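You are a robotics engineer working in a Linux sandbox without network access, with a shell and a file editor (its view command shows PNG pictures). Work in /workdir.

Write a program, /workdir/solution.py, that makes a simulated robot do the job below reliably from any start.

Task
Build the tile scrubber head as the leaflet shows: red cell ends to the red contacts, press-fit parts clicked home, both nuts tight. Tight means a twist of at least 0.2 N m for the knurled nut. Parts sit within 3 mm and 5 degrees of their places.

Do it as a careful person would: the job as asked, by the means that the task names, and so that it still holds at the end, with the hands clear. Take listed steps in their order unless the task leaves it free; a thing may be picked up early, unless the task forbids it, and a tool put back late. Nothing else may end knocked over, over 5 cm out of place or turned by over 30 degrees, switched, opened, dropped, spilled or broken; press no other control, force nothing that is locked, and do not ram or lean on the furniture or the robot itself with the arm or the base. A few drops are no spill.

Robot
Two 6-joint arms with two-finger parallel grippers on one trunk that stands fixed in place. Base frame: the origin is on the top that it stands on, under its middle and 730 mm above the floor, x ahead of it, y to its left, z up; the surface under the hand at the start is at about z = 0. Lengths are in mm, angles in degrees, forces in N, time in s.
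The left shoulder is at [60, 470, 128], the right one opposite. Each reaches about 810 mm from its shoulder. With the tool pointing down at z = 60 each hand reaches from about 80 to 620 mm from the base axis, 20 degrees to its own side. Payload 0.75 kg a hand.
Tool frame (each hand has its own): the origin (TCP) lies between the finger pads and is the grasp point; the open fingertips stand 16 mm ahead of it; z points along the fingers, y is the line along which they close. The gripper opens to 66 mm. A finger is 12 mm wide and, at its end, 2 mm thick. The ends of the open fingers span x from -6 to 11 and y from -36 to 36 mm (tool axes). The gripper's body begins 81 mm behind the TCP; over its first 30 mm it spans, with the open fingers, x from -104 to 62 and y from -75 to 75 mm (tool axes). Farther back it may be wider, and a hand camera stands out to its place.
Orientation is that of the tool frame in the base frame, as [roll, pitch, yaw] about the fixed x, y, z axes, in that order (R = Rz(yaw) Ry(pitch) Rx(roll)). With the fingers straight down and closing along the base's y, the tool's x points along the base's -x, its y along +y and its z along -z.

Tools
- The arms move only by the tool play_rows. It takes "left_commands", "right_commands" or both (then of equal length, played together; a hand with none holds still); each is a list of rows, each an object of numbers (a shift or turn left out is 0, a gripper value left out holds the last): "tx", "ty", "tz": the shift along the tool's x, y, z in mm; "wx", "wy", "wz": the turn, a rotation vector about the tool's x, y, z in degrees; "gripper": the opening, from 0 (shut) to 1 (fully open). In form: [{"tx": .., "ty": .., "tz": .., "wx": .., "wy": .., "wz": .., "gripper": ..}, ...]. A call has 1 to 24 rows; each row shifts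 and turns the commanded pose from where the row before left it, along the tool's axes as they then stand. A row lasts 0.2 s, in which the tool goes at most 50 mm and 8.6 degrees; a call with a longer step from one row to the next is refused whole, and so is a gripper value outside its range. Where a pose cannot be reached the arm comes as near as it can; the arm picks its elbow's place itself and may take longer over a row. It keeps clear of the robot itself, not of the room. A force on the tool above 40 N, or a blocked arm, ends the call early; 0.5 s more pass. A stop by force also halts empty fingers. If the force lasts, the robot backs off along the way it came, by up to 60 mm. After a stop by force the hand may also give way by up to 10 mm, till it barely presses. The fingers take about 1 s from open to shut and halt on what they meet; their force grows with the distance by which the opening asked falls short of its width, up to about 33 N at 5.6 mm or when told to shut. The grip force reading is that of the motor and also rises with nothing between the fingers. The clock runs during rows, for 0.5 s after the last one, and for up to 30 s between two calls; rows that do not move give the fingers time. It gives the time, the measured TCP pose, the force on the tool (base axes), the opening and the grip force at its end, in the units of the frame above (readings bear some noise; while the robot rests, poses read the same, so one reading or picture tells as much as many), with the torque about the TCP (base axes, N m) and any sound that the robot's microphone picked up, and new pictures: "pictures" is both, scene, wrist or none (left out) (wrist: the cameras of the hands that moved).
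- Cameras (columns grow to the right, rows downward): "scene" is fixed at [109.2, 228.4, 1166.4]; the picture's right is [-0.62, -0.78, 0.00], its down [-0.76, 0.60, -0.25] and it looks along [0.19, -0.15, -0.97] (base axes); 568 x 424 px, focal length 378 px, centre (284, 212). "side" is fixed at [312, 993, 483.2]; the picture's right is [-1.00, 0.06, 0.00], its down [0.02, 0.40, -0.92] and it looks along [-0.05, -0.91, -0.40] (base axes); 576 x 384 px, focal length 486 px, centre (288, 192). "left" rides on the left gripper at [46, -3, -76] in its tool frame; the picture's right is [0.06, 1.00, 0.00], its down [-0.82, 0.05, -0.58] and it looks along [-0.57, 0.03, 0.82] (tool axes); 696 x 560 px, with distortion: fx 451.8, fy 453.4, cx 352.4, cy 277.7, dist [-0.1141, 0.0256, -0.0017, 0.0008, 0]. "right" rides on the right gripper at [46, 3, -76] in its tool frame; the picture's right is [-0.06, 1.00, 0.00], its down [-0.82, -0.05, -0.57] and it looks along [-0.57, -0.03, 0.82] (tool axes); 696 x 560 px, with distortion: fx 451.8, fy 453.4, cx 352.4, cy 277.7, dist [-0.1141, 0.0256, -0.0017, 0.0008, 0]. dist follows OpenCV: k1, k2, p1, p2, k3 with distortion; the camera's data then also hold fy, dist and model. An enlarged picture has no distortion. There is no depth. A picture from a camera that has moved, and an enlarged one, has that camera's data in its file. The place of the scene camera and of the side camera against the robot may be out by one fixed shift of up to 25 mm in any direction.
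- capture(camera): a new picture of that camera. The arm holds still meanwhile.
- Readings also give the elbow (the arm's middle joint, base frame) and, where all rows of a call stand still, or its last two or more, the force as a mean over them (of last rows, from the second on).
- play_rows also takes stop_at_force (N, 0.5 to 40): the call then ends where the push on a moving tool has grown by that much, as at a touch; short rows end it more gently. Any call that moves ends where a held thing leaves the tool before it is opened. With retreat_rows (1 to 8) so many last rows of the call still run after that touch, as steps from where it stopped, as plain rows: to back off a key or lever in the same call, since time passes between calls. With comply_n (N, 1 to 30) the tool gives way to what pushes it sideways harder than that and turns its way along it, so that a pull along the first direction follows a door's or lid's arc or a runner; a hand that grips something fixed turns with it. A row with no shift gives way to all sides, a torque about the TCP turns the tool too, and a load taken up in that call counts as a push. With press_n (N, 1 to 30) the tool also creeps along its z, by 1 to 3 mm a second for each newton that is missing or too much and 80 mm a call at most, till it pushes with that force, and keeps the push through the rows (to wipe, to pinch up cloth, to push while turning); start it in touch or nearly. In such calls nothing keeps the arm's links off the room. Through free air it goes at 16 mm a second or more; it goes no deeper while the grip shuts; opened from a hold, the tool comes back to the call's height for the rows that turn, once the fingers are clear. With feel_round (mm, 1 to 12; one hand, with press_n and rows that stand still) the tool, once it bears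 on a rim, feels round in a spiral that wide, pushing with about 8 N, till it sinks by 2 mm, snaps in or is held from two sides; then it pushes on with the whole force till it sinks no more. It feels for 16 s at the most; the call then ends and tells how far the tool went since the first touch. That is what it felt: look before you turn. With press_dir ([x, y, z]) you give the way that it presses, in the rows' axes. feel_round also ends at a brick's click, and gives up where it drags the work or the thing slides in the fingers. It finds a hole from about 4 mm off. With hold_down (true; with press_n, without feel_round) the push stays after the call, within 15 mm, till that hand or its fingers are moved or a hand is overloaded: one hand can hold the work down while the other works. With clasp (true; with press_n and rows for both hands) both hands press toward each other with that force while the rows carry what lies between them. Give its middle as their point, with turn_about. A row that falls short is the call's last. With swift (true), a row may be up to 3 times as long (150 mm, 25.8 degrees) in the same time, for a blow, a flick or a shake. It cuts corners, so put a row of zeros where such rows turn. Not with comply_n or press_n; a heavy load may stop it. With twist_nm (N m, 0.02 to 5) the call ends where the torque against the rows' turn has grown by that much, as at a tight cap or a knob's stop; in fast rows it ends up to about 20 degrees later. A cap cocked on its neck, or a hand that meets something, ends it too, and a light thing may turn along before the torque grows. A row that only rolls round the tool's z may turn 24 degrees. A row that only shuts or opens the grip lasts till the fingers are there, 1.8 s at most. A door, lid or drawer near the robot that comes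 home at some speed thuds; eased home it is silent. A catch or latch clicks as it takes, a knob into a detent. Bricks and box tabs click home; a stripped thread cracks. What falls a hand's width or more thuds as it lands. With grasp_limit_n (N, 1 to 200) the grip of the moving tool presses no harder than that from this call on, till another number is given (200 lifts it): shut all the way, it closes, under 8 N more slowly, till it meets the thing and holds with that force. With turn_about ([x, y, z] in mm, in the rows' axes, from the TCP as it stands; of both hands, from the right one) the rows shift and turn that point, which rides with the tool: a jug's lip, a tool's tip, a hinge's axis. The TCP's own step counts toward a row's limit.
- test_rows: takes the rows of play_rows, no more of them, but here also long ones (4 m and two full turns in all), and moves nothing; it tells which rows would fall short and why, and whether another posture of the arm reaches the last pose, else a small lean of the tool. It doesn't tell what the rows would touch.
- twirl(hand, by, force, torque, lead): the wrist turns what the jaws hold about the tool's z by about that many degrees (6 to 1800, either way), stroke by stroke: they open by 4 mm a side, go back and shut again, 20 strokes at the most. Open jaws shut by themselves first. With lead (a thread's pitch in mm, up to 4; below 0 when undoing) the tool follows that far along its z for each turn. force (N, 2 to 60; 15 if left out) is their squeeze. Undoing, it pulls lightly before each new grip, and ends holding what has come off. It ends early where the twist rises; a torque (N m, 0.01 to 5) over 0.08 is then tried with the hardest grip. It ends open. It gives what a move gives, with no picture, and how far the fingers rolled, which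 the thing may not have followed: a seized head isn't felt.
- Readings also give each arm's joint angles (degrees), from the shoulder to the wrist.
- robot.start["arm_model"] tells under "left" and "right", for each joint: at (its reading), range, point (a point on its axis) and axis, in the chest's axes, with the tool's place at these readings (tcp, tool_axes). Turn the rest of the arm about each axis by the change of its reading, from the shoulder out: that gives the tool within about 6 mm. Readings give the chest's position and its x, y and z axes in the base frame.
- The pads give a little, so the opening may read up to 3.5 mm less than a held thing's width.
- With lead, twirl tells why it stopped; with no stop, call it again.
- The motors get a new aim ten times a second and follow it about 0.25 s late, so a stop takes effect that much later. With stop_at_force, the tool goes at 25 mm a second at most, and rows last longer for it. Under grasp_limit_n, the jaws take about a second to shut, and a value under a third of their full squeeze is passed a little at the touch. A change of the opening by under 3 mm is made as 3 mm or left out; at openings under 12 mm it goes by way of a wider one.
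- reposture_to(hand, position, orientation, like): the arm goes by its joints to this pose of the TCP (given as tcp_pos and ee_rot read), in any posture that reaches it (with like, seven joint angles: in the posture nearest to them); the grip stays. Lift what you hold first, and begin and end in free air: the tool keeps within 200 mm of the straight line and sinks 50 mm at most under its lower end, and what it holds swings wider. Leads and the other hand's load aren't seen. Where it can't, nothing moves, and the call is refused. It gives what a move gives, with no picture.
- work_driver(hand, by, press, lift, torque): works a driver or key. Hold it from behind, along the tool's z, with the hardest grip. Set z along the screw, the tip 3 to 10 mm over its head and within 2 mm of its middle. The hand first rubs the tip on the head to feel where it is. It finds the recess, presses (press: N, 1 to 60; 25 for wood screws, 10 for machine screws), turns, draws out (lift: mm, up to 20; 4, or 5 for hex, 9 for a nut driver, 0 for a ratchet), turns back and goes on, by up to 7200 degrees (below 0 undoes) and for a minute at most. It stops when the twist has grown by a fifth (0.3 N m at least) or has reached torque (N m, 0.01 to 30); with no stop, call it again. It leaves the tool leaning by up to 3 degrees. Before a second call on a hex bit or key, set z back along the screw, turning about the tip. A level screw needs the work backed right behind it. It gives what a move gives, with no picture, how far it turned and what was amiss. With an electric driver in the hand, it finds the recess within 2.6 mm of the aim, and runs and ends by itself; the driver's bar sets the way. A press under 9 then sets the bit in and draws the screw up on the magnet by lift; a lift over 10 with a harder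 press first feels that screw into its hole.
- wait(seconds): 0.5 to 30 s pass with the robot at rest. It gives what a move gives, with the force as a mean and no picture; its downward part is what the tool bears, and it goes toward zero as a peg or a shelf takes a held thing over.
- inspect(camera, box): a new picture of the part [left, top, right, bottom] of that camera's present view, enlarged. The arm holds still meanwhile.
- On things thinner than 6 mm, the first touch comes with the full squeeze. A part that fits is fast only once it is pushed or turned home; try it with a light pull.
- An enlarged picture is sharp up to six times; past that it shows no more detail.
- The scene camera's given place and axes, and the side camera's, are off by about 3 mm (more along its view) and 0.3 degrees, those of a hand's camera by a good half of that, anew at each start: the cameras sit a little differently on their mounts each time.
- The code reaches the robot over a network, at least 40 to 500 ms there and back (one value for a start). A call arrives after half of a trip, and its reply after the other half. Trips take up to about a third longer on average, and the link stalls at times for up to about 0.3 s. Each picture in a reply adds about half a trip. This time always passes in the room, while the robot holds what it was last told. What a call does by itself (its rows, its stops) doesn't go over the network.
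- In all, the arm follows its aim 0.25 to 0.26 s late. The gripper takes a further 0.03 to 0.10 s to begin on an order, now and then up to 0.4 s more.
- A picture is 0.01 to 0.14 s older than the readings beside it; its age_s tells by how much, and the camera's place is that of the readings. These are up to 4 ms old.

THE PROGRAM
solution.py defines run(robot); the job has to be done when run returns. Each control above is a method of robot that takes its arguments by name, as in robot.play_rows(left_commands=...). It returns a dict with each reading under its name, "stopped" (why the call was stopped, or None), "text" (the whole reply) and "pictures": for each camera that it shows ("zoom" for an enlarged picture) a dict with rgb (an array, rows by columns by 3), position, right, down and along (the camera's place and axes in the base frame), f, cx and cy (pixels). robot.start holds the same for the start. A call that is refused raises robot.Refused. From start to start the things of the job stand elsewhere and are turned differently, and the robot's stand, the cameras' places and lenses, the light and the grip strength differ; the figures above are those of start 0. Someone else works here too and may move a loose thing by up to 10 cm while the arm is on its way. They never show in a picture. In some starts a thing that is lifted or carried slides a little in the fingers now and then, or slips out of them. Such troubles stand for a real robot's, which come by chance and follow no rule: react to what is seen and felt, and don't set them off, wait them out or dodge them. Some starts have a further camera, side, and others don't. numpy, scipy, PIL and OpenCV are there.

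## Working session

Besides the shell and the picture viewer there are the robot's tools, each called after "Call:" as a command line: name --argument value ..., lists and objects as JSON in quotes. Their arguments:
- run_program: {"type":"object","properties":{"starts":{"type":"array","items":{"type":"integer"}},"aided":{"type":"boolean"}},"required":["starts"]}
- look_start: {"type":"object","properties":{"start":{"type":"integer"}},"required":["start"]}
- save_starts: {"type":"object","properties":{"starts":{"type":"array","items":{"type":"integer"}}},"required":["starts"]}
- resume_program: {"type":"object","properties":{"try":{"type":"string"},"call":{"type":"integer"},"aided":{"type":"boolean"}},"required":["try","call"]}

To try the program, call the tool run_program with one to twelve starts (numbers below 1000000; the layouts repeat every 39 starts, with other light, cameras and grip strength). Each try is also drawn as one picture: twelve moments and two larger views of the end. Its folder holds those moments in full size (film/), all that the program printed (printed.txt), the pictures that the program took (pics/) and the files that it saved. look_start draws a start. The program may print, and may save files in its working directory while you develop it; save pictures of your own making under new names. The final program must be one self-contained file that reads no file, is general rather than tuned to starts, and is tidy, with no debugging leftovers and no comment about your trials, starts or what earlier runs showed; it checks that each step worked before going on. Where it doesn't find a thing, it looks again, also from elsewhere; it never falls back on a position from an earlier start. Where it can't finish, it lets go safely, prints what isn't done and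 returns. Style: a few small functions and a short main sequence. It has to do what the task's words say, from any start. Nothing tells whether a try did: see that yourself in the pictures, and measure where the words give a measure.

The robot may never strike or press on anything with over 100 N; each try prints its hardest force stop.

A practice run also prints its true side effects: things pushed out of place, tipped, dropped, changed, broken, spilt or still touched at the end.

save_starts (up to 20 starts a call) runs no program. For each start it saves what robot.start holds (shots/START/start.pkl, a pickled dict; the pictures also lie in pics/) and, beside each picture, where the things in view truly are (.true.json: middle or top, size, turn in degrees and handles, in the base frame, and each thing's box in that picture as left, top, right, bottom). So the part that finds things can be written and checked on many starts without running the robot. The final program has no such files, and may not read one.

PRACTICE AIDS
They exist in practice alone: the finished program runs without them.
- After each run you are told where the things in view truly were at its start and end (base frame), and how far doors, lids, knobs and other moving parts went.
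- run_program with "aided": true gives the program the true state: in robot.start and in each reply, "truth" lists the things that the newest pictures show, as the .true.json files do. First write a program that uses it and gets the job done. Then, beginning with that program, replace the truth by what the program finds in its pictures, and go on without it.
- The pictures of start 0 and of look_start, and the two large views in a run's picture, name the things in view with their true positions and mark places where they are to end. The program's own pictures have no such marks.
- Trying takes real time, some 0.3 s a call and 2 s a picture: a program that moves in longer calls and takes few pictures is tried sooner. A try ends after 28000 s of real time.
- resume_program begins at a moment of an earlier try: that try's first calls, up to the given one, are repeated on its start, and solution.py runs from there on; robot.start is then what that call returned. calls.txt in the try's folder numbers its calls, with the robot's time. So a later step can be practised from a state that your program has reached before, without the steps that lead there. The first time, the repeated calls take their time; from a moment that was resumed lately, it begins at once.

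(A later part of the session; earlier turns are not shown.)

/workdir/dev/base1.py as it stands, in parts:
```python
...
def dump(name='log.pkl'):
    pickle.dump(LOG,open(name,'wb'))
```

View /workdir/tmp/a.png

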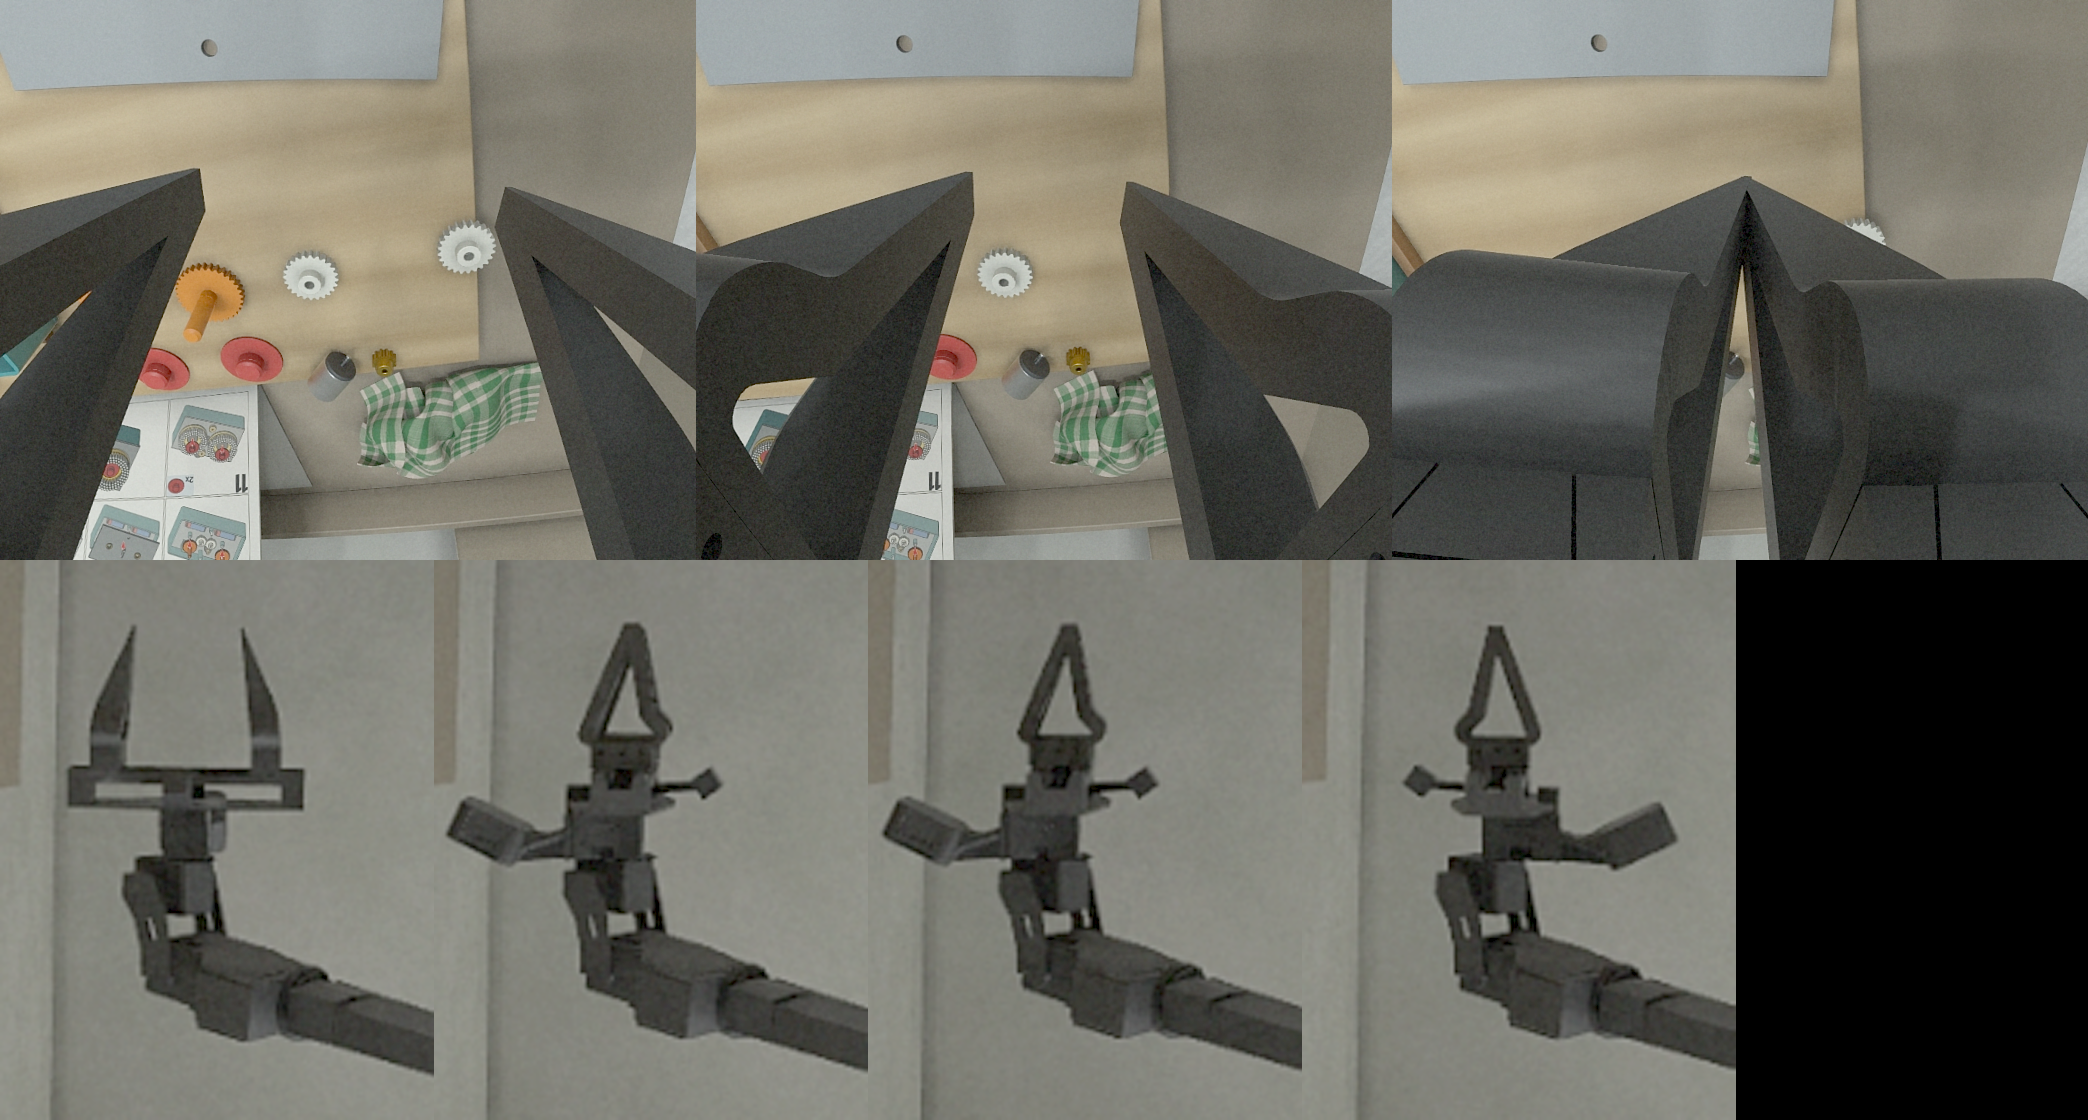

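View /workdir/tmp/b.png

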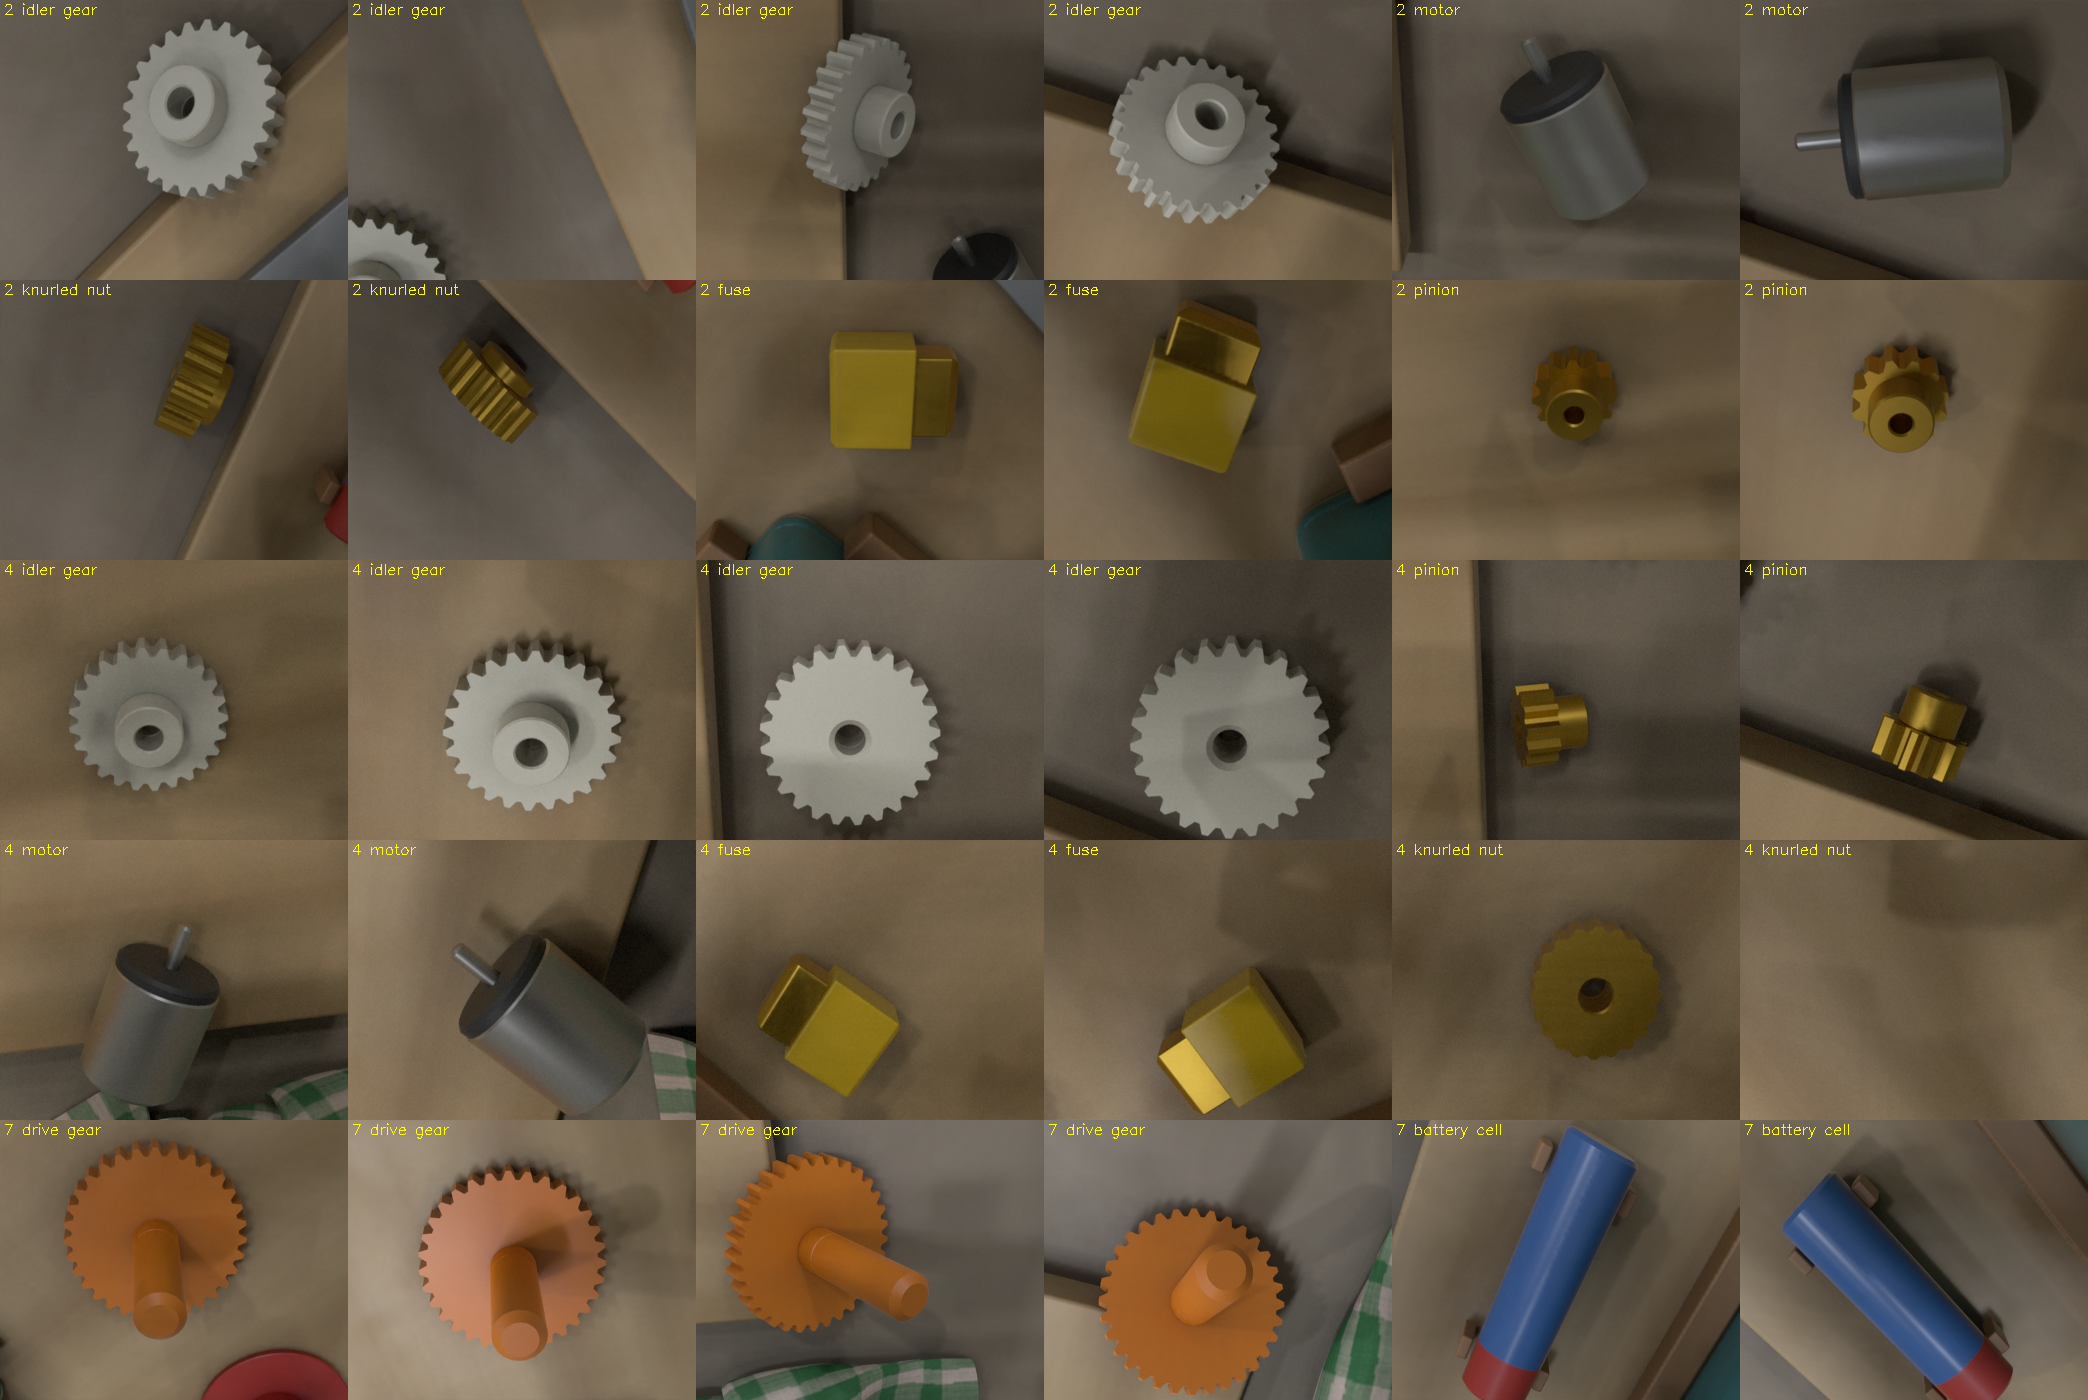

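View /workdir/tmp/c.png

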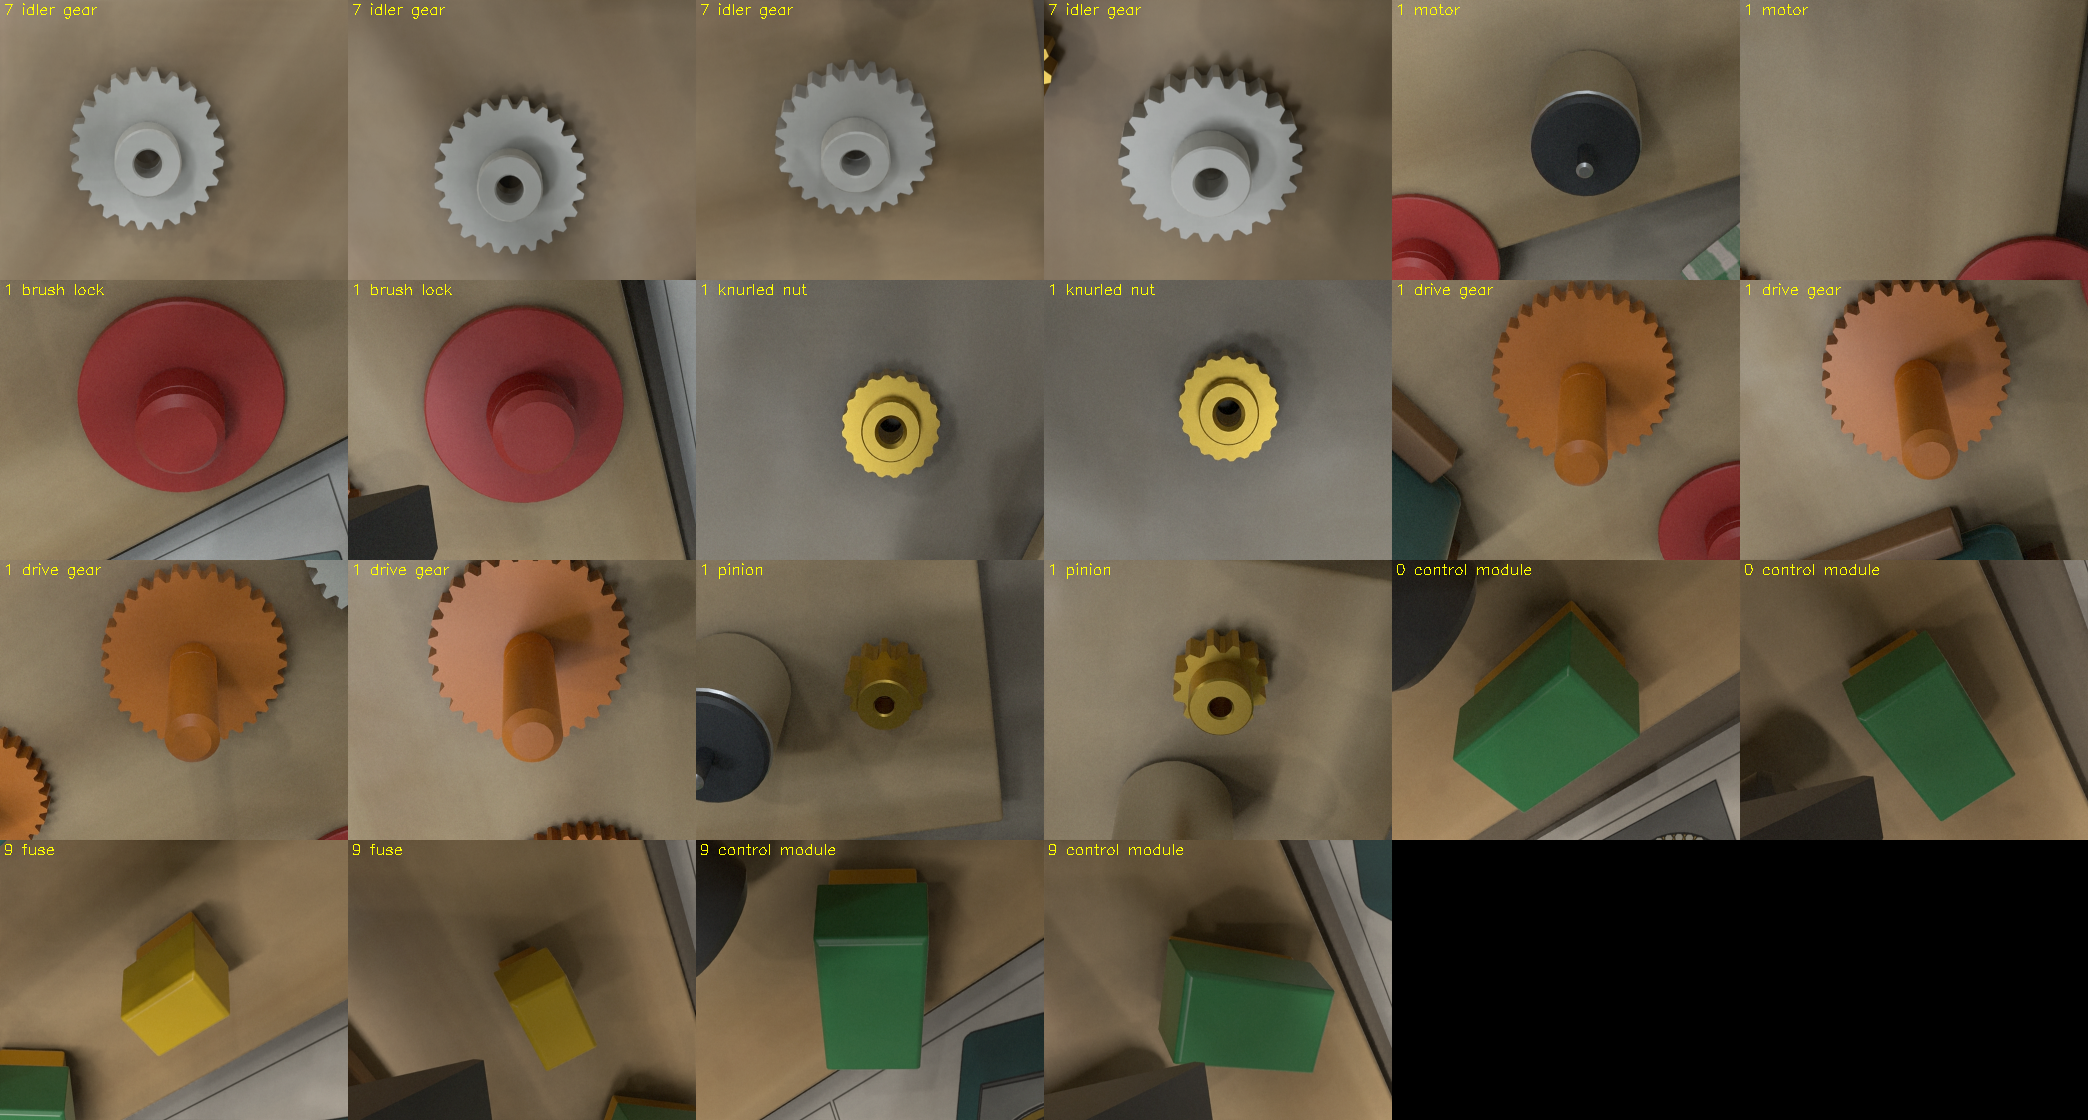

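```bash
cd /workdir
mkdir -p src; cat > src/a_geom.py <<'E'
"""Builds the tile scrubber head with two soft arms, guided by model fits in the camera pictures."""
import itertools
import math

import cv2
import numpy as np
from scipy.spatial import ConvexHull
from scipy.spatial.transform import Rotation

# ---------------------------------------------------------------- poses and arm kinematics

UP = np.array([0.0, 0.0, 1.0])
SIDE = {"left": -1, "right": 1}
UPPER_ARM, ELBOW_OFFSET, FOREARM, WRIST_TO_TCP = 300.0, 60.0, 300.0, 200.0


def turn(vector):
    """Rotation matrix of a rotation vector in degrees."""
    return cv2.Rodrigues(np.radians(np.asarray(vector, float)))[0]


def turn_of(rotation):
    """Rotation vector, in degrees, of a rotation matrix."""
    return Rotation.from_matrix(rotation[:3, :3]).as_rotvec(degrees=True)


def rx(angle):
    return turn([angle, 0, 0])


def ry(angle):
    return turn([0, angle, 0])


def rz(angle):
    return turn([0, 0, angle])


def frame(position=(0, 0, 0), rotation=np.eye(3)):
    pose = np.eye(4)
    pose[:3, :3], pose[:3, 3] = rotation, position
    return pose


def inv(pose):
    return frame(-pose[:3, :3].T @ pose[:3, 3], pose[:3, :3].T)


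def apply(pose, points):
    return np.asarray(points, float) @ pose[:3, :3].T + pose[:3, 3]


def shifted(pose, shift):
    return frame(pose[:3, 3] + shift, pose[:3, :3])


def nudged(pose, step):
    """The pose after a shift and a turn about its own origin, both along the outer axes."""
    return frame(pose[:3, 3] + step[:3], turn(step[3:]) @ pose[:3, :3])


def gap(pose, goal):
    """The step that `nudged` needs to bring pose to goal."""
    return np.r_[goal[:3, 3] - pose[:3, 3], turn_of(goal[:3, :3] @ pose[:3, :3].T)]


def norm(vector):
    return np.linalg.norm(vector, axis=-1)


def unit(vector):
    return vector / np.maximum(norm(vector), 1e-9)[..., None]


def tilt_of(pose):
    return math.degrees(math.acos(np.clip(pose[2, 2], -1, 1)))


def shoulder(hand):
    return np.array([60.0, -470.0 * SIDE[hand], 128.0])


def forward(hand, joints):
    """Tool pose, and a point and the direction of each joint's axis."""
    side, rotation, point = SIDE[hand], np.eye(3), shoulder(hand)
    spin, bend = np.array([0.0, 0.0, side]), np.array([0.0, 1.0, 0.0])
    links = [(spin, (0, 0, 0)), (bend, (ELBOW_OFFSET, 0, UPPER_ARM)), (bend, (0, 0, FOREARM)),
             (spin, (0, 0, 0)), (bend, (0, 0, 0)), (spin, (0, 0, WRIST_TO_TCP))]
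    points, axes = [], []
    for angle, (axis, link) in zip(joints, links):
        points.append(point)
        axes.append(rotation @ axis)
        rotation = rotation @ turn(axis * angle)
        point = point + rotation @ link
    return frame(point, rotation), np.array(points), np.array(axes)


def jacobian(hand, joints):
    """Tool shift (mm) and turn (degrees) for one degree of each joint."""
    pose, points, axes = forward(hand, joints)
    return np.vstack([np.radians(np.cross(axes, pose[:3, 3] - points)).T, axes.T])


def inverse(hand, pose):
    """Joint angles for a tool pose, with the elbow up and the wrist bent down; None out of reach."""
    side = SIDE[hand]
    x, y, z = pose[:3, 3] - WRIST_TO_TCP * pose[:3, 2] - shoulder(hand)
    upper, crank = math.hypot(UPPER_ARM, ELBOW_OFFSET), math.atan2(ELBOW_OFFSET, UPPER_ARM)
    cosine = (x * x + y * y + z * z - upper ** 2 - FOREARM ** 2) / (2 * upper * FOREARM)
    if abs(cosine) > 1:
        return None
    bend, heading = math.acos(cosine), math.atan2(y, x)
    lean = math.atan2(math.hypot(x, y), z) - math.atan2(FOREARM * math.sin(bend), upper + FOREARM * cosine) - crank
    wrist = (rz(math.degrees(heading)) @ ry(math.degrees(lean + bend + crank))).T @ pose[:3, :3]
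    return np.degrees([side * heading, lean, bend + crank, side * math.atan2(wrist[1, 2], wrist[0, 2]),
                       math.acos(np.clip(wrist[2, 2], -1, 1)), side * math.atan2(wrist[2, 1], -wrist[2, 0])])
E
cat > src/b_shape.py <<'E'
# ---------------------------------------------------------------- shapes

class Shape:
    """Edges to look for in pictures, and the convex solids that hide them."""

    def __init__(self, spacing=1.5):
        self.spacing = spacing
        self.edges = np.zeros((0, 13))  # point, tangent, two face normals, weight
        self.cones, self.solids, self._planes = [], [], None

    def line(self, start, end, normals=(0,) * 6, weight=1.0):
        start, end = np.asarray(start, float), np.asarray(end, float)
        count = max(1, round(norm(end - start) / self.spacing))
        points = start + (np.arange(count)[:, None] + 0.5) / count * (end - start)
        rest = np.tile(np.r_[unit(end - start), normals, weight], (count, 1))
        self.edges = np.vstack([self.edges, np.c_[points, rest]])
        return self

    def outline(self, corners, z, weight=1.0):
        for start, end in zip(corners, np.roll(corners, -1, axis=0)):
            self.line([*start, z], [*end, z], weight=weight)
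        return self

    def ring(self, radius, z, at=(0, 0), weight=1.0):
        count = max(12, round(2 * math.pi * radius / self.spacing))
        points, tangents = circle(radius, z, at, count), np.cross(UP, circle(1, 0, (0, 0), count))
        self.edges = np.vstack([self.edges, np.c_[points, tangents, np.zeros((count, 6)), np.full(count, weight)]])
        return self

    def solid(self, corners):
        self.solids.append(np.asarray(corners, float))
        return self

    def turned(self, profile, at=(0, 0)):
        """A round body; profile lists (radius, z, weight of the ring there) from the bottom up."""
        for radius, z, weight in profile:
            if weight:
                self.ring(radius, z, at, weight)
        for (r0, z0, _), (r1, z1, _) in zip(profile, profile[1:]):
            if z1 > z0:
                self.solid(np.vstack([circle(r0, z0, at, 16), circle(r1, z1, at, 16)]))
            if z1 > z0 + 1.8:
                self.cones.append((*at, r0, z0, r1, z1))
        return self

    def block(self, size, z0, z1, at=(0, 0), foot=1.0):
        corners = rectangle(size, at)
        self.outline(corners, z1)
        if foot:
            self.outline(corners, z0, foot)
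        for corner in corners:
            self.line([*corner, z0], [*corner, z1])
        return self.solid([[*corner, z] for corner in corners for z in (z0, z1)])

    def gear(self, teeth, root, tip, z0, z1, land=0.14, base=0.32):
        """A toothed disc; land and base are a tooth's half widths at tip and root, in pitches."""
        angles = (np.arange(teeth)[:, None] + [-base, -land, land, base]).ravel() * 2 * math.pi / teeth
        corners = np.c_[np.cos(angles), np.sin(angles)] * np.tile([root, tip, tip, root], teeth)[:, None]
        for start, end in zip(corners, np.roll(corners, -1, axis=0)):
            outward = unit(np.cross([*(end - start), 0], UP))
            for z, cap in ((z0, -UP), (z1, UP)):
                self.line([*start, z], [*end, z], np.r_[outward, cap], 0.5)
        middle = 0.7 * root + 0.3 * tip
        return self.solid(np.vstack([circle(middle, z0, (0, 0), 16), circle(middle, z1, (0, 0), 16)]))

    def hides(self, eye, points, margin=-0.3):
        """Which points lie behind the solids, grown by margin, as seen from eye."""
        if self._planes is None:
            faces = [np.unique(ConvexHull(s).equations.round(4), axis=0) for s in self.solids]
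            self._planes = np.vstack(faces).astype(np.float32), np.cumsum([0] + [len(f) for f in faces[:-1]])
        planes, starts = self._planes
        at_eye = planes[:, :3] @ eye.astype(np.float32) + planes[:, 3] - margin
        slope = (points - eye).astype(np.float32) @ planes[:, :3].T
        slope[slope == 0] = 1e-6
        crossing = -at_eye / slope
        enter = np.maximum.reduceat(np.where(slope < 0, crossing, 0), starts, axis=1)
        leave = np.minimum.reduceat(np.where(slope > 0, crossing, 1), starts, axis=1)
        return (enter < np.minimum(leave, 1)).any(axis=1)

    def candidates(self, eye):
        """Points, tangents and weights of all edges and of the round bodies' outlines from eye."""
        found = [self.edges[:, [0, 1, 2, 3, 4, 5, 12]]]
        for x, y, r0, z0, r1, z1 in self.cones:
            off = eye[:2] - (x, y)
            radius_at_eye = r0 + (r1 - r0) * (eye[2] - z0) / (z1 - z0)
            spread = math.acos(np.clip(radius_at_eye / max(norm(off), 1e-6), -1, 1))
            count = max(1, round((z1 - z0) / self.spacing))
            for angle in math.atan2(off[1], off[0]) + np.array([spread, -spread]):
                start, end = (np.array([x + r * math.cos(angle), y + r * math.sin(angle), z]) for r, z in ((r0, z0), (r1, z1)))
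                points = start + (np.arange(count)[:, None] + 0.5) / count * (end - start)
                found.append(np.c_[points, np.tile(np.r_[unit(end - start), 0.3 < spread < 2.8], (count, 1))])
        found = np.vstack(found)
        sight = eye - self.edges[:, :3]
        facing = np.maximum((sight * self.edges[:, 6:9]).sum(1), (sight * self.edges[:, 9:12]).sum(1))
        found[:len(facing), 6] *= facing >= 0
        return found


def circle(radius, z, at, count):
    angles = np.arange(count) * 2 * math.pi / count
    return np.c_[at[0] + radius * np.cos(angles), at[1] + radius * np.sin(angles), np.full(count, float(z))]


def rectangle(size, at=(0, 0)):
    return np.array([[-1, -1], [1, -1], [1, 1], [-1, 1]]) * np.asarray(size) / 2 + at
E
cat > src/c_view.py <<'E'
# ---------------------------------------------------------------- pictures and model fits

TONES = np.array([[0.33, 0.33, 0.33], [1.3, -1.3, 0.0], [0.55, 0.55, -1.1]], np.float32)


class View:
    """One picture with its camera's pose, and what stands in the way in it."""

    def __init__(self, picture, pose=None, screens=()):
        self.rgb, self.screens = picture["rgb"], list(screens)
        self.pose = camera_pose(picture) if pose is None else pose
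        self.focal = np.array([picture["f"], picture.get("fy", picture["f"])])
        self.centre = np.array([picture["cx"], picture["cy"]]) - 0.5
        self.distortion = np.array(picture.get("dist", np.zeros(5)), float)
        self.size = np.array(self.rgb.shape[1::-1])
        self.tones = np.log(cv2.GaussianBlur(self.rgb.astype(np.float32), (0, 0), 0.9) + 14) @ TONES.T
        self.slopes = [cv2.Sobel(self.tones, cv2.CV_32F, x, 1 - x, scale=1 / 8) for x in (1, 0)]
        self.grain = float(np.median(norm(self.slopes[0][::4, ::4])))

    def pixels(self, points):
        local = apply(inv(self.pose), points)
        flat = local[..., :2] / np.maximum(local[..., 2:], 5.0)
        x, y = flat[..., 0], flat[..., 1]
        k1, k2, p1, p2, _ = self.distortion
        square = np.minimum(x * x + y * y, 2.0)
        skew = np.stack([2 * p1 * x * y + p2 * (square + 2 * x * x), p1 * (square + 2 * y * y) + 2 * p2 * x * y], -1)
        return (flat * (1 + k1 * square + k2 * square ** 2)[..., None] + skew) * self.focal + self.centre

    def on_plane(self, pixels, z):
        """Where the rays through these pixels meet the level plane at height z."""
        flat = cv2.undistortPoints(((np.reshape(pixels, (-1, 1, 2)) - self.centre) / self.focal), np.eye(3), self.distortion)
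        rays = np.c_[flat[:, 0], np.ones(len(flat))] @ self.pose[:3, :3].T
        return self.pose[:3, 3] + rays * ((z - self.pose[2, 3]) / np.minimum(rays[:, 2], -0.05))[:, None]

    def scale_at(self, point):
        """Pixels for one millimetre at this point."""
        return self.focal[0] / max((point - self.pose[:3, 3]) @ self.pose[:3, 2], 20.0)

    def shows(self, points, border=4):
        pixels = self.pixels(points)
        inside = ((pixels > border) & (pixels < self.size - 1 - border)).all(axis=1)
        for shape, pose, margin in self.screens:
            back = inv(pose)
            inside[inside] = ~shape.hides(apply(back, self.pose[:3, 3]), apply(back, points[inside]), margin)
        return inside

    def visible_edges(self, shape, pose):
        """Indices, and point, tangent and weight, of the shape's edge samples that the camera sees."""
        eye = apply(inv(pose), self.pose[:3, 3])
        edges = shape.candidates(eye)
        endwise = np.abs((unit(eye - edges[:, :3]) * edges[:, 3:6]).sum(1)) > 0.94
        index = np.flatnonzero((edges[:, 6] > 0) & ~endwise)
        index = index[self.shows(apply(pose, edges[index, :3]))]
        index = index[~shape.hides(eye, edges[index, :3])]
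        return index, edges[index]

    def trace(self, edges, pose):
        """World points, pixels and picture normals of edge samples."""
        points = apply(pose, edges[:, :3])
        pixels = self.pixels(points)
        along = unit(self.pixels(points + 0.2 * edges[:, 3:6] @ pose[:3, :3].T) - pixels)
        return points, pixels, along[:, ::-1] * [1, -1]

    def strength(self, pixels, normals, slopes=None):
        """From 0 to 1, how clear an edge with these normals lies at these pixels (samples x offsets)."""
        grid = pixels.astype(np.float32)
        gx, gy = (cv2.remap(s, grid, None, cv2.INTER_LINEAR) for s in slopes or self.slopes)
        nx, ny = normals[:, 0, None, None].astype(np.float32), normals[:, 1, None, None].astype(np.float32)
        across, along = norm(gx * nx + gy * ny), norm(gx * ny - gy * nx)
        clear = np.maximum(across - 0.9 * along - 0.5 * self.grain, 0)
        return clear / (clear + 0.02 + self.grain)

    def match(self, pixels, normals, reach):
        """Offset along each normal to the best edge within reach, and that edge's strength."""
        offsets = np.arange(-math.ceil(reach) - 1, math.ceil(reach) + 1.1, 0.5 if reach < 6 else 1.0)
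        profile = self.strength(pixels[:, None] + offsets[:, None] * normals[:, None], normals)
        before, middle, after = profile[:, :-2], profile[:, 1:-1], profile[:, 2:]
        peaks = middle * ((middle >= before) & (middle > after))
        best = np.argmax(peaks * np.exp(-0.5 * (offsets[1:-1] / (0.6 * reach)) ** 2), axis=1)
        before, middle, after, peak = (a[np.arange(len(best)), best] for a in (before, middle, after, peaks))
        vertex = np.clip(0.5 * (before - after) / np.minimum(before - 2 * middle + after, -1e-6), -0.5, 0.5)
        return offsets[1:-1][best] + vertex * (offsets[1] - offsets[0]), peak

    def pull(self, points, normals, pivot):
        """How far each edge sample moves along its normal for each unit of a `nudged` step about pivot."""
        pixels = self.pixels(points)
        shift = np.stack([((self.pixels(points + 0.1 * axis) - pixels) * normals).sum(1) * 10 for axis in np.eye(3)], 1)
        return np.c_[shift, np.radians(np.cross(points - pivot, shift))]


def camera_pose(picture):
    axes = np.column_stack([picture["right"], picture["down"], picture["along"]])
    return frame(picture["position"], Rotation.from_matrix(axes).as_matrix())


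class Fit:
    """A shape's pose in a picture, its score from 0 to 1, and the information matrix of the edges."""

    def __init__(self, pose, score=0.0, count=0, information=np.zeros((6, 6))):
        self.pose, self.score, self.count, self.information = pose, score, count, information


def refine(view, shape, pose, prior, stiffness, reaches=(8, 5, 3, 2, 2)):
    """Pulls a pose onto the picture's edges; stiffness is the information matrix of the prior pose."""
    for reach in reaches:
        _, edges = view.visible_edges(shape, pose)
        if len(edges) < 12:
            return Fit(pose)
        points, pixels, normals = view.trace(edges, pose)
        offsets, strength = view.match(pixels, normals, reach)
        pull, step, off = view.pull(points, normals, pose[:3, 3]), np.zeros(6), gap(prior, pose)
        for width in (0.6 * reach, 0.4 * reach, 0.3 * reach):
            weight = edges[:, 6] * strength / (1 + ((offsets - pull @ step) / width) ** 2) ** 2
            information = (pull.T * weight) @ pull / max(1.0, 0.15 * reach ** 2)
            drive = (pull.T * weight) @ offsets / max(1.0, 0.15 * reach ** 2)
            step = np.linalg.solve(information + stiffness, drive - stiffness @ off)
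        pose = nudged(pose, step)
    agreement = strength * np.exp(-0.5 * ((offsets - pull @ step) / 1.2) ** 2)
    return Fit(pose, float(np.average(agreement, weights=edges[:, 6])), len(edges), information)


def firmness(shift, angle):
    """Information matrix for these standard deviations, in mm and degrees."""
    return np.diag(1 / np.r_[np.broadcast_to(shift, 3), np.broadcast_to(angle, 3)].astype(float) ** 2)


def best_shifts(view, shape, pose, reach, stride, count=1):
    """Scores and pixel shifts of the best places for the shape's edges within reach pixels."""
    _, edges = view.visible_edges(shape, pose)
    if len(edges) < 12:
        return []
    edges = edges[::max(1, len(edges) // 150)]
    _, pixels, normals = view.trace(edges, pose)
    steps = np.arange(-(reach // stride), reach // stride + 1) * stride
    shifts = np.stack(np.meshgrid(steps, steps), -1).reshape(-1, 2)
    scores = edges[:, 6] @ view.strength(pixels[:, None] + shifts, normals, view.blurred(stride)) / edges[:, 6].sum()
    table = scores.reshape(len(steps), -1).astype(np.float32)
    peaks = np.flatnonzero(table == cv2.dilate(table, np.ones((3, 3))))
    return [(scores[i], shifts[i]) for i in peaks[np.argsort(-scores[peaks])][:count]]
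E
python3 - <<'E'
s=open('/workdir/src/c_view.py').read()
s=s.replace('''        self.grain = float(np.median(norm(self.slopes[0][::4, ::4])))
''','''        self.grain = float(np.median(norm(self.slopes[0][::4, ::4])))
        self._blurred = {}

    def blurred(self, stride):
        """The slopes, spread so far that a search with this stride misses no edge."""
        if stride not in self._blurred:
            sigma = 0.5 * stride
            self._blurred[stride] = [cv2.GaussianBlur(s, (0, 0), sigma) * math.sqrt(1 + sigma) for s in self.slopes]
        return self._blurred[stride]
''')
open('/workdir/src/c_view.py','w').write(s)
E
cat > dev/lib.py <<'E'
import glob,pickle,sys,time
for f in sorted(glob.glob('/workdir/src/[a-y]_*.py')): exec(compile(open(f).read(),f,'exec'))
np.set_printoptions(precision=2,suppress=True,linewidth=200)
def rpose(r,h): return frame(r[h+'_tcp_pos'],Rotation.from_euler('xyz',r[h+'_ee_rot'],degrees=True).as_matrix())
def draw(view,items,k=1,gamma=.65,im=None):
    if im is None: im=(255*(view.rgb[:,:,::-1]/255.)**gamma).astype(np.uint8); im=cv2.resize(im,None,fx=k,fy=k,interpolation=cv2.INTER_CUBIC)
    for it in items:
        shape,pose=it[:2];col=it[2] if len(it)>2 else (255,0,255)
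        _,e=view.visible_edges(shape,pose)
        for p in view.pixels(apply(pose,e[:,:3])): cv2.circle(im,tuple(((p+.5)*k*16-8).astype(int)),14,col,-1,cv2.LINE_AA,4)
    return im
def sheet(ims,cols,name='/workdir/tmp/a.png',size=None):
    if size is None: size=ims[0].shape[1::-1]
    ims=[cv2.resize(i,size,interpolation=cv2.INTER_AREA) for i in ims]
    while len(ims)%cols: ims.append(ims[0]*0)
    cv2.imwrite(name,np.vstack([np.hstack(ims[i:i+cols]) for i in range(0,len(ims),cols)]))
E
cat > tmp/a.py <<'E'
exec(open('dev/lib.py').read())
# joint stiffness from force readings
for s in range(3):
  L=pickle.load(open(f'runs/005_start{s}/log.pkl','rb'))
  for h in ('left',):
    X=[];Y=[]
    for t,c,r,dt in L:
        if t!=h or r['stopped']: continue
        qc=inverse(h,c);q=inverse(h,rpose(r,h))
        if qc[0]<50: continue
        J=jacobian(h,q);tau=(J[:3].T@r[h+'_contact_force'])*180/np.pi/1000+J[3:].T@r[h+'_moment']
        X.append(q-qc);Y.append(tau)
    X=np.array(X);Y=np.array(Y)
    print(s,h,[ (round(np.polyfit(X[:,j],Y[:,j],1)[0]*57.3,1),round(np.corrcoef(X[:,j],Y[:,j])[0,1],2)) for j in range(6)], 'tau range',Y.min(0),Y.max(0))
# finger corners by stereo from opening
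L=pickle.load(open('runs/006_start3/log.pkl','rb'))
rs=[r for t,c,r,dt in L if t=='left' and 'left' in r['pictures']]
r=rs[0];print('cam in tool',inv(rpose(r,'left'))@camera_pose(r['pictures']['left']))
def tri(obs,sgn):
    A=[];b=[]
    for i,px in obs:
        r=rs[i];v=View(r['pictures']['left']);C=inv(rpose(r,'left'))@v.pose
        f=cv2.undistortPoints(((np.array([[px]],float)-v.centre)/v.focal),np.eye(3),v.distortion)[0,0]
        d=unit(C[:3,:3]@np.r_[f,1]);o=C[:3,3]-[0,sgn*r['left_gripper_width']/2,0];P=np.eye(3)-np.outer(d,d);A.append(P);b.append(P@o)
    return np.linalg.lstsq(np.vstack(A),np.concatenate(b),rcond=None)[0]
print(tri([(0,(199,169)),(2,(972-696,172)),(4,(1747-1392,177))],-1),tri([(0,(205,211)),(2,(973-696,214))],-1))
print(tri([(0,(506,187)),(2,(1127-696,182)),(4,(1747-1392,177))],1),tri([(0,(497,229)),(2,(1121-696,223))],1))
print('knuckle',tri([(2,(770-696,262)),(4,(1690-1392,273))],-1),'notch',tri([(2,(832-696,277)),(4,(1703-1392,288))],-1),'hole',tri([(0,(167,236)),(2,(951-696,240))],-1))
E
python3 tmp/a.py
```

```text
0 left [(np.float64(56.2), np.float64(0.52)), (np.float64(-29.1), np.float64(-0.37)), (np.float64(459.0), np.float64(0.8)), (np.float64(8.0), np.float64(0.26)), (np.float64(254.2), np.float64(0.64)), (np.float64(6.1), np.float64(0.5))] tau range [-0.59 -2.44 -5.23 -0.23 -4.21 -0.1 ] [0.84 2.09 5.72 0.29 4.05 0.13]
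1 left [(np.float64(65.8), np.float64(0.64)), (np.float64(-17.7), np.float64(-0.2)), (np.float64(310.5), np.float64(0.76)), (np.float64(16.7), np.float64(0.36)), (np.float64(132.4), np.float64(0.31)), (np.float64(7.4), np.float64(0.66))] tau range [-0.68 -2.6  -4.96 -0.31 -3.91 -0.11] [0.58 2.98 5.32 0.28 3.81 0.1 ]
2 left [(np.float64(30.2), np.float64(0.33)), (np.float64(-36.0), np.float64(-0.42)), (np.float64(383.3), np.float64(0.75)), (np.float64(25.2), np.float64(0.62)), (np.float64(265.1), np.float64(0.58)), (np.float64(9.1), np.float64(0.63))] tau range [-0.54 -2.84 -5.86 -0.29 -4.7  -0.11] [0.6  2.65 6.47 0.28 4.34 0.12]
cam in tool [[  0.06  -0.82  -0.57  45.08]
 [  1.     0.05   0.03  -3.24]
 [ -0.    -0.58   0.82 -75.82]
 [  0.     0.     0.     1.  ]]
[ 8.31 -0.26 13.39] [-2.36 -0.67 15.15]
[ 7.52 -0.24 14.91] [-1.53 -0.63 12.69]
knuckle [ 26.83  -5.85 -49.25] notch [ 20.33  -5.4  -42.06] hole [ 2.57 -1.8  -4.77]
```

```bash
cd /workdir; cat > dev/fitlib.py <<'E'
exec(open('/workdir/dev/lib.py').read())
def finger_shape(sign):
    sh=Shape()
    def sec(z,x0,x1,t): return [[x,sign*y,z] for x in (x0,x1) for y in (0,t)]
    sh.solid(sec(15.2,-2.6,8.2,1.2)+sec(-42,-21,21,21)).solid(sec(-42,-21,21,21)+sec(-45,-22,27,23)+sec(-52,-24,29,24)+sec(-76,-20,20,24))
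    return sh
FING=[finger_shape(-1),finger_shape(1)]
def wrist_view(r,h,pic=None):
    pic=pic or r['pictures'][h];T=rpose(r,h);w=r[h+'_gripper_width']
    return View(pic,screens=[(f,T@frame([0,s*w/2,0]),1.2) for f,s in zip(FING,(-1,1))])
def realign(view,pose,shift):
    # turn about the eye so that the pose moves by this pixel shift
    eye=view.pose[:3,3];c=view.pose[:3,:3]
    R=turn(np.degrees(c@np.array([-shift[1],shift[0],0])/view.focal[0]))
    return frame(eye+R@(pose[:3,3]-eye),R@pose[:3,:3])
def fit_params(build,P,free,obs,rounds=(4,3,2,2),sig=3.0):
    """obs: list of dict(view,pose,prior,stiff). joint fit of params."""
    for reach in rounds:
        sh=build(P);n=len(free);H=np.eye(n)/sig**2;g=np.zeros(n)
        alt=[build({**P,k:P[k]+.002}) for k in free];sc=[]
        for o in obs:
            v=o['view'];f=refine(v,sh,o['pose'],o['prior'],o['stiff'],(reach,reach));o['pose']=f.pose;o['score']=f.score;sc.append(f.score)
            idx,e=v.visible_edges(sh,o['pose'])
            if len(e)<12: continue
            pts,px,nr=v.trace(e,o['pose']);off,st=v.match(px,nr,reach+1);A=v.pull(pts,nr,o['pose'][:3,3]);eye=apply(inv(o['pose']),v.pose[:3,3])
            n0=len(sh.candidates(eye));B=[]
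            for a in alt:
                c=a.candidates(eye)
                B.append(((v.pixels(apply(o['pose'],c[idx,:3]))-px)*nr).sum(1)/.002 if len(c)==n0 else np.zeros(len(idx)))
            B=np.array(B).T;w=e[:,6]*st/(1+(off/(.6*reach))**2)**2
            Haa=(A.T*w)@A+o['stiff'];Hab=(A.T*w)@B;ga=(A.T*w)@off-o['stiff']@gap(o['prior'],o['pose'])
            H+=(B.T*w)@B-Hab.T@np.linalg.solve(Haa,Hab);g+=(B.T*w)@off-Hab.T@np.linalg.solve(Haa,ga)
        d=np.linalg.solve(H,g)
        for k,x in zip(free,d): P[k]+=float(np.clip(x*1.2,-2,2))
        print('reach',reach,'score %.3f'%np.mean(sc),'max step %.2f'%np.abs(d).max())
    print({k:round(P[k],2) for k in P})
    return P
E
cat > dev/housing.py <<'E'
exec(open('/workdir/dev/fitlib.py').read())
def build(P):
    g=type('o',(),P);s=Shape(2.5)
    s.outline(rectangle((2*g.ix,2*g.iy)),g.rim).outline(rectangle((2*g.ix,2*g.iy)),g.deck)
    for k in (-1,1):
        s.line([k*g.ox,-112,g.rim],[k*g.ox,112,g.rim]).line([-65,k*g.oy,g.rim],[65,k*g.oy,g.rim])
        s.solid([[k*x,y,z] for x in (g.ix,g.ox) for y in (-g.oy,g.oy) for z in (0,g.rim)]).solid([[x,k*y,z] for x in (-g.ox,g.ox) for y in (g.iy,g.oy) for z in (0,g.rim)])
        for y in (g.p1,g.p2): s.turned([(g.br,g.deck,1),(g.br,g.bt,1),(g.pr,g.bt,1),(g.pr,g.pt-1.2,0),(g.pr2,g.pt,1)],(g.px,k*y))
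        s.turned([(g.sr,g.deck,1),(g.sr,g.st,1),(g.tr,g.st,1),(g.tr,g.tt-1.2,0),(g.tr2,g.tt,1)],(k*g.sx,0))
        cy=k*g.cy
        s.block((g.bw,g.bl),g.deck,g.bh,(g.cx,cy),0)
        for j in (-1,1):
            s.block((g.kw,g.kt),g.deck,g.kh,(g.cx,cy+j*g.ky))
            for i in (-1,1): s.block((g.lw,g.ll),g.deck,g.lh,(g.cx+i*g.lx,cy+j*g.ly))
    s.ring(g.wr,g.deck,(g.wx,g.wy))
    s.block((g.fw,g.fl),g.deck,g.fh,(g.fx,g.fy)).outline(rectangle((g.fiw,g.fil),(g.fx,g.fy)),g.fh)
    s.block((g.mw,g.ml),g.deck,g.mh,(g.mx,g.my)).outline(rectangle((g.miw,g.mil),(g.mx,g.my)),g.mh)
    return s
P=dict(ix=70,iy=117,ox=73,oy=120,rim=58,deck=22,p1=18.3,p2=61,px=0,br=6.3,bt=38,pr=2.8,pr2=2,pt=51,sr=7,st=58,tr=3,tr2=2,tt=76,sx=58,
 cy=57,cx=-45,bw=10,bl=52,bh=24,kw=17,kt=3,kh=40,ky=36.5,lw=3,ll=6,lh=34,lx=11,ly=25,wr=14.5,wx=26,wy=18.3,fw=18,fl=24.5,fh=31,fx=44,fy=79,fiw=11,fil=17,mw=26,ml=38.5,mh=31,mx=44,my=-56,miw=19,mil=31)
def load():
    obs=[]
    for run,hy in (('004_start0',0),('005_start0',0),('005_start1',-50),('005_start2',0)):
        L=pickle.load(open(f'/workdir/runs/{run}/log.pkl','rb'))
        for i,x in enumerate(L):
            h,r=x[0],x[2]
            if h in SIDE and h in r['pictures'] and not (run[:3]=='004' and i>60):
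                H=frame([400,hy,17]);obs.append(dict(run=run,h=h,r=r,view=wrist_view(r,h),pose=H,prior=H,stiff=firmness(30,6)))
    return obs
if __name__=='__main__':
    obs=load();sh=build(P);t=time.time()
    for o in obs:
        v=o['view'];c=best_shifts(v,sh,o['pose'],64,4,3)
        fits=[refine(v,sh,realign(v,o['pose'],s),o['prior'],o['stiff'],(16,12,8,8,5,3)) for _,s in c]
        f=max(fits,key=lambda f:f.score);o['pose']=f.pose;o['score']=f.score
    print(time.time()-t,np.array([o['score'] for o in obs]))
    sheet([draw(o['view'],[(sh,o['pose'])]) for o in [obs[i] for i in (1,7,14,17,46,50)]],3)
    pickle.dump([o['pose'] for o in obs],open('/workdir/tmp/hp.pkl','wb'))
E
python3 dev/housing.py
```

```text
11.733744621276855 [0.48 0.44 0.45 0.47 0.42 0.44 0.42 0.41 0.37 0.47 0.47 0.47 0.47 0.45 0.26 0.25 0.28 0.5  0.44 0.44 0.42 0.47 0.37 0.44 0.43 0.5  0.43 0.2  0.33 0.5  0.25 0.27 0.25 0.51 0.43 0.45 0.4  0.48 0.47
 0.42 0.45 0.46 0.43 0.38 0.36 0.45 0.44 0.39 0.39 0.48 0.45 0.41 0.39 0.45 0.43 0.38 0.44 0.49 0.44 0.43 0.43 0.47 0.47 0.41 0.42]
```

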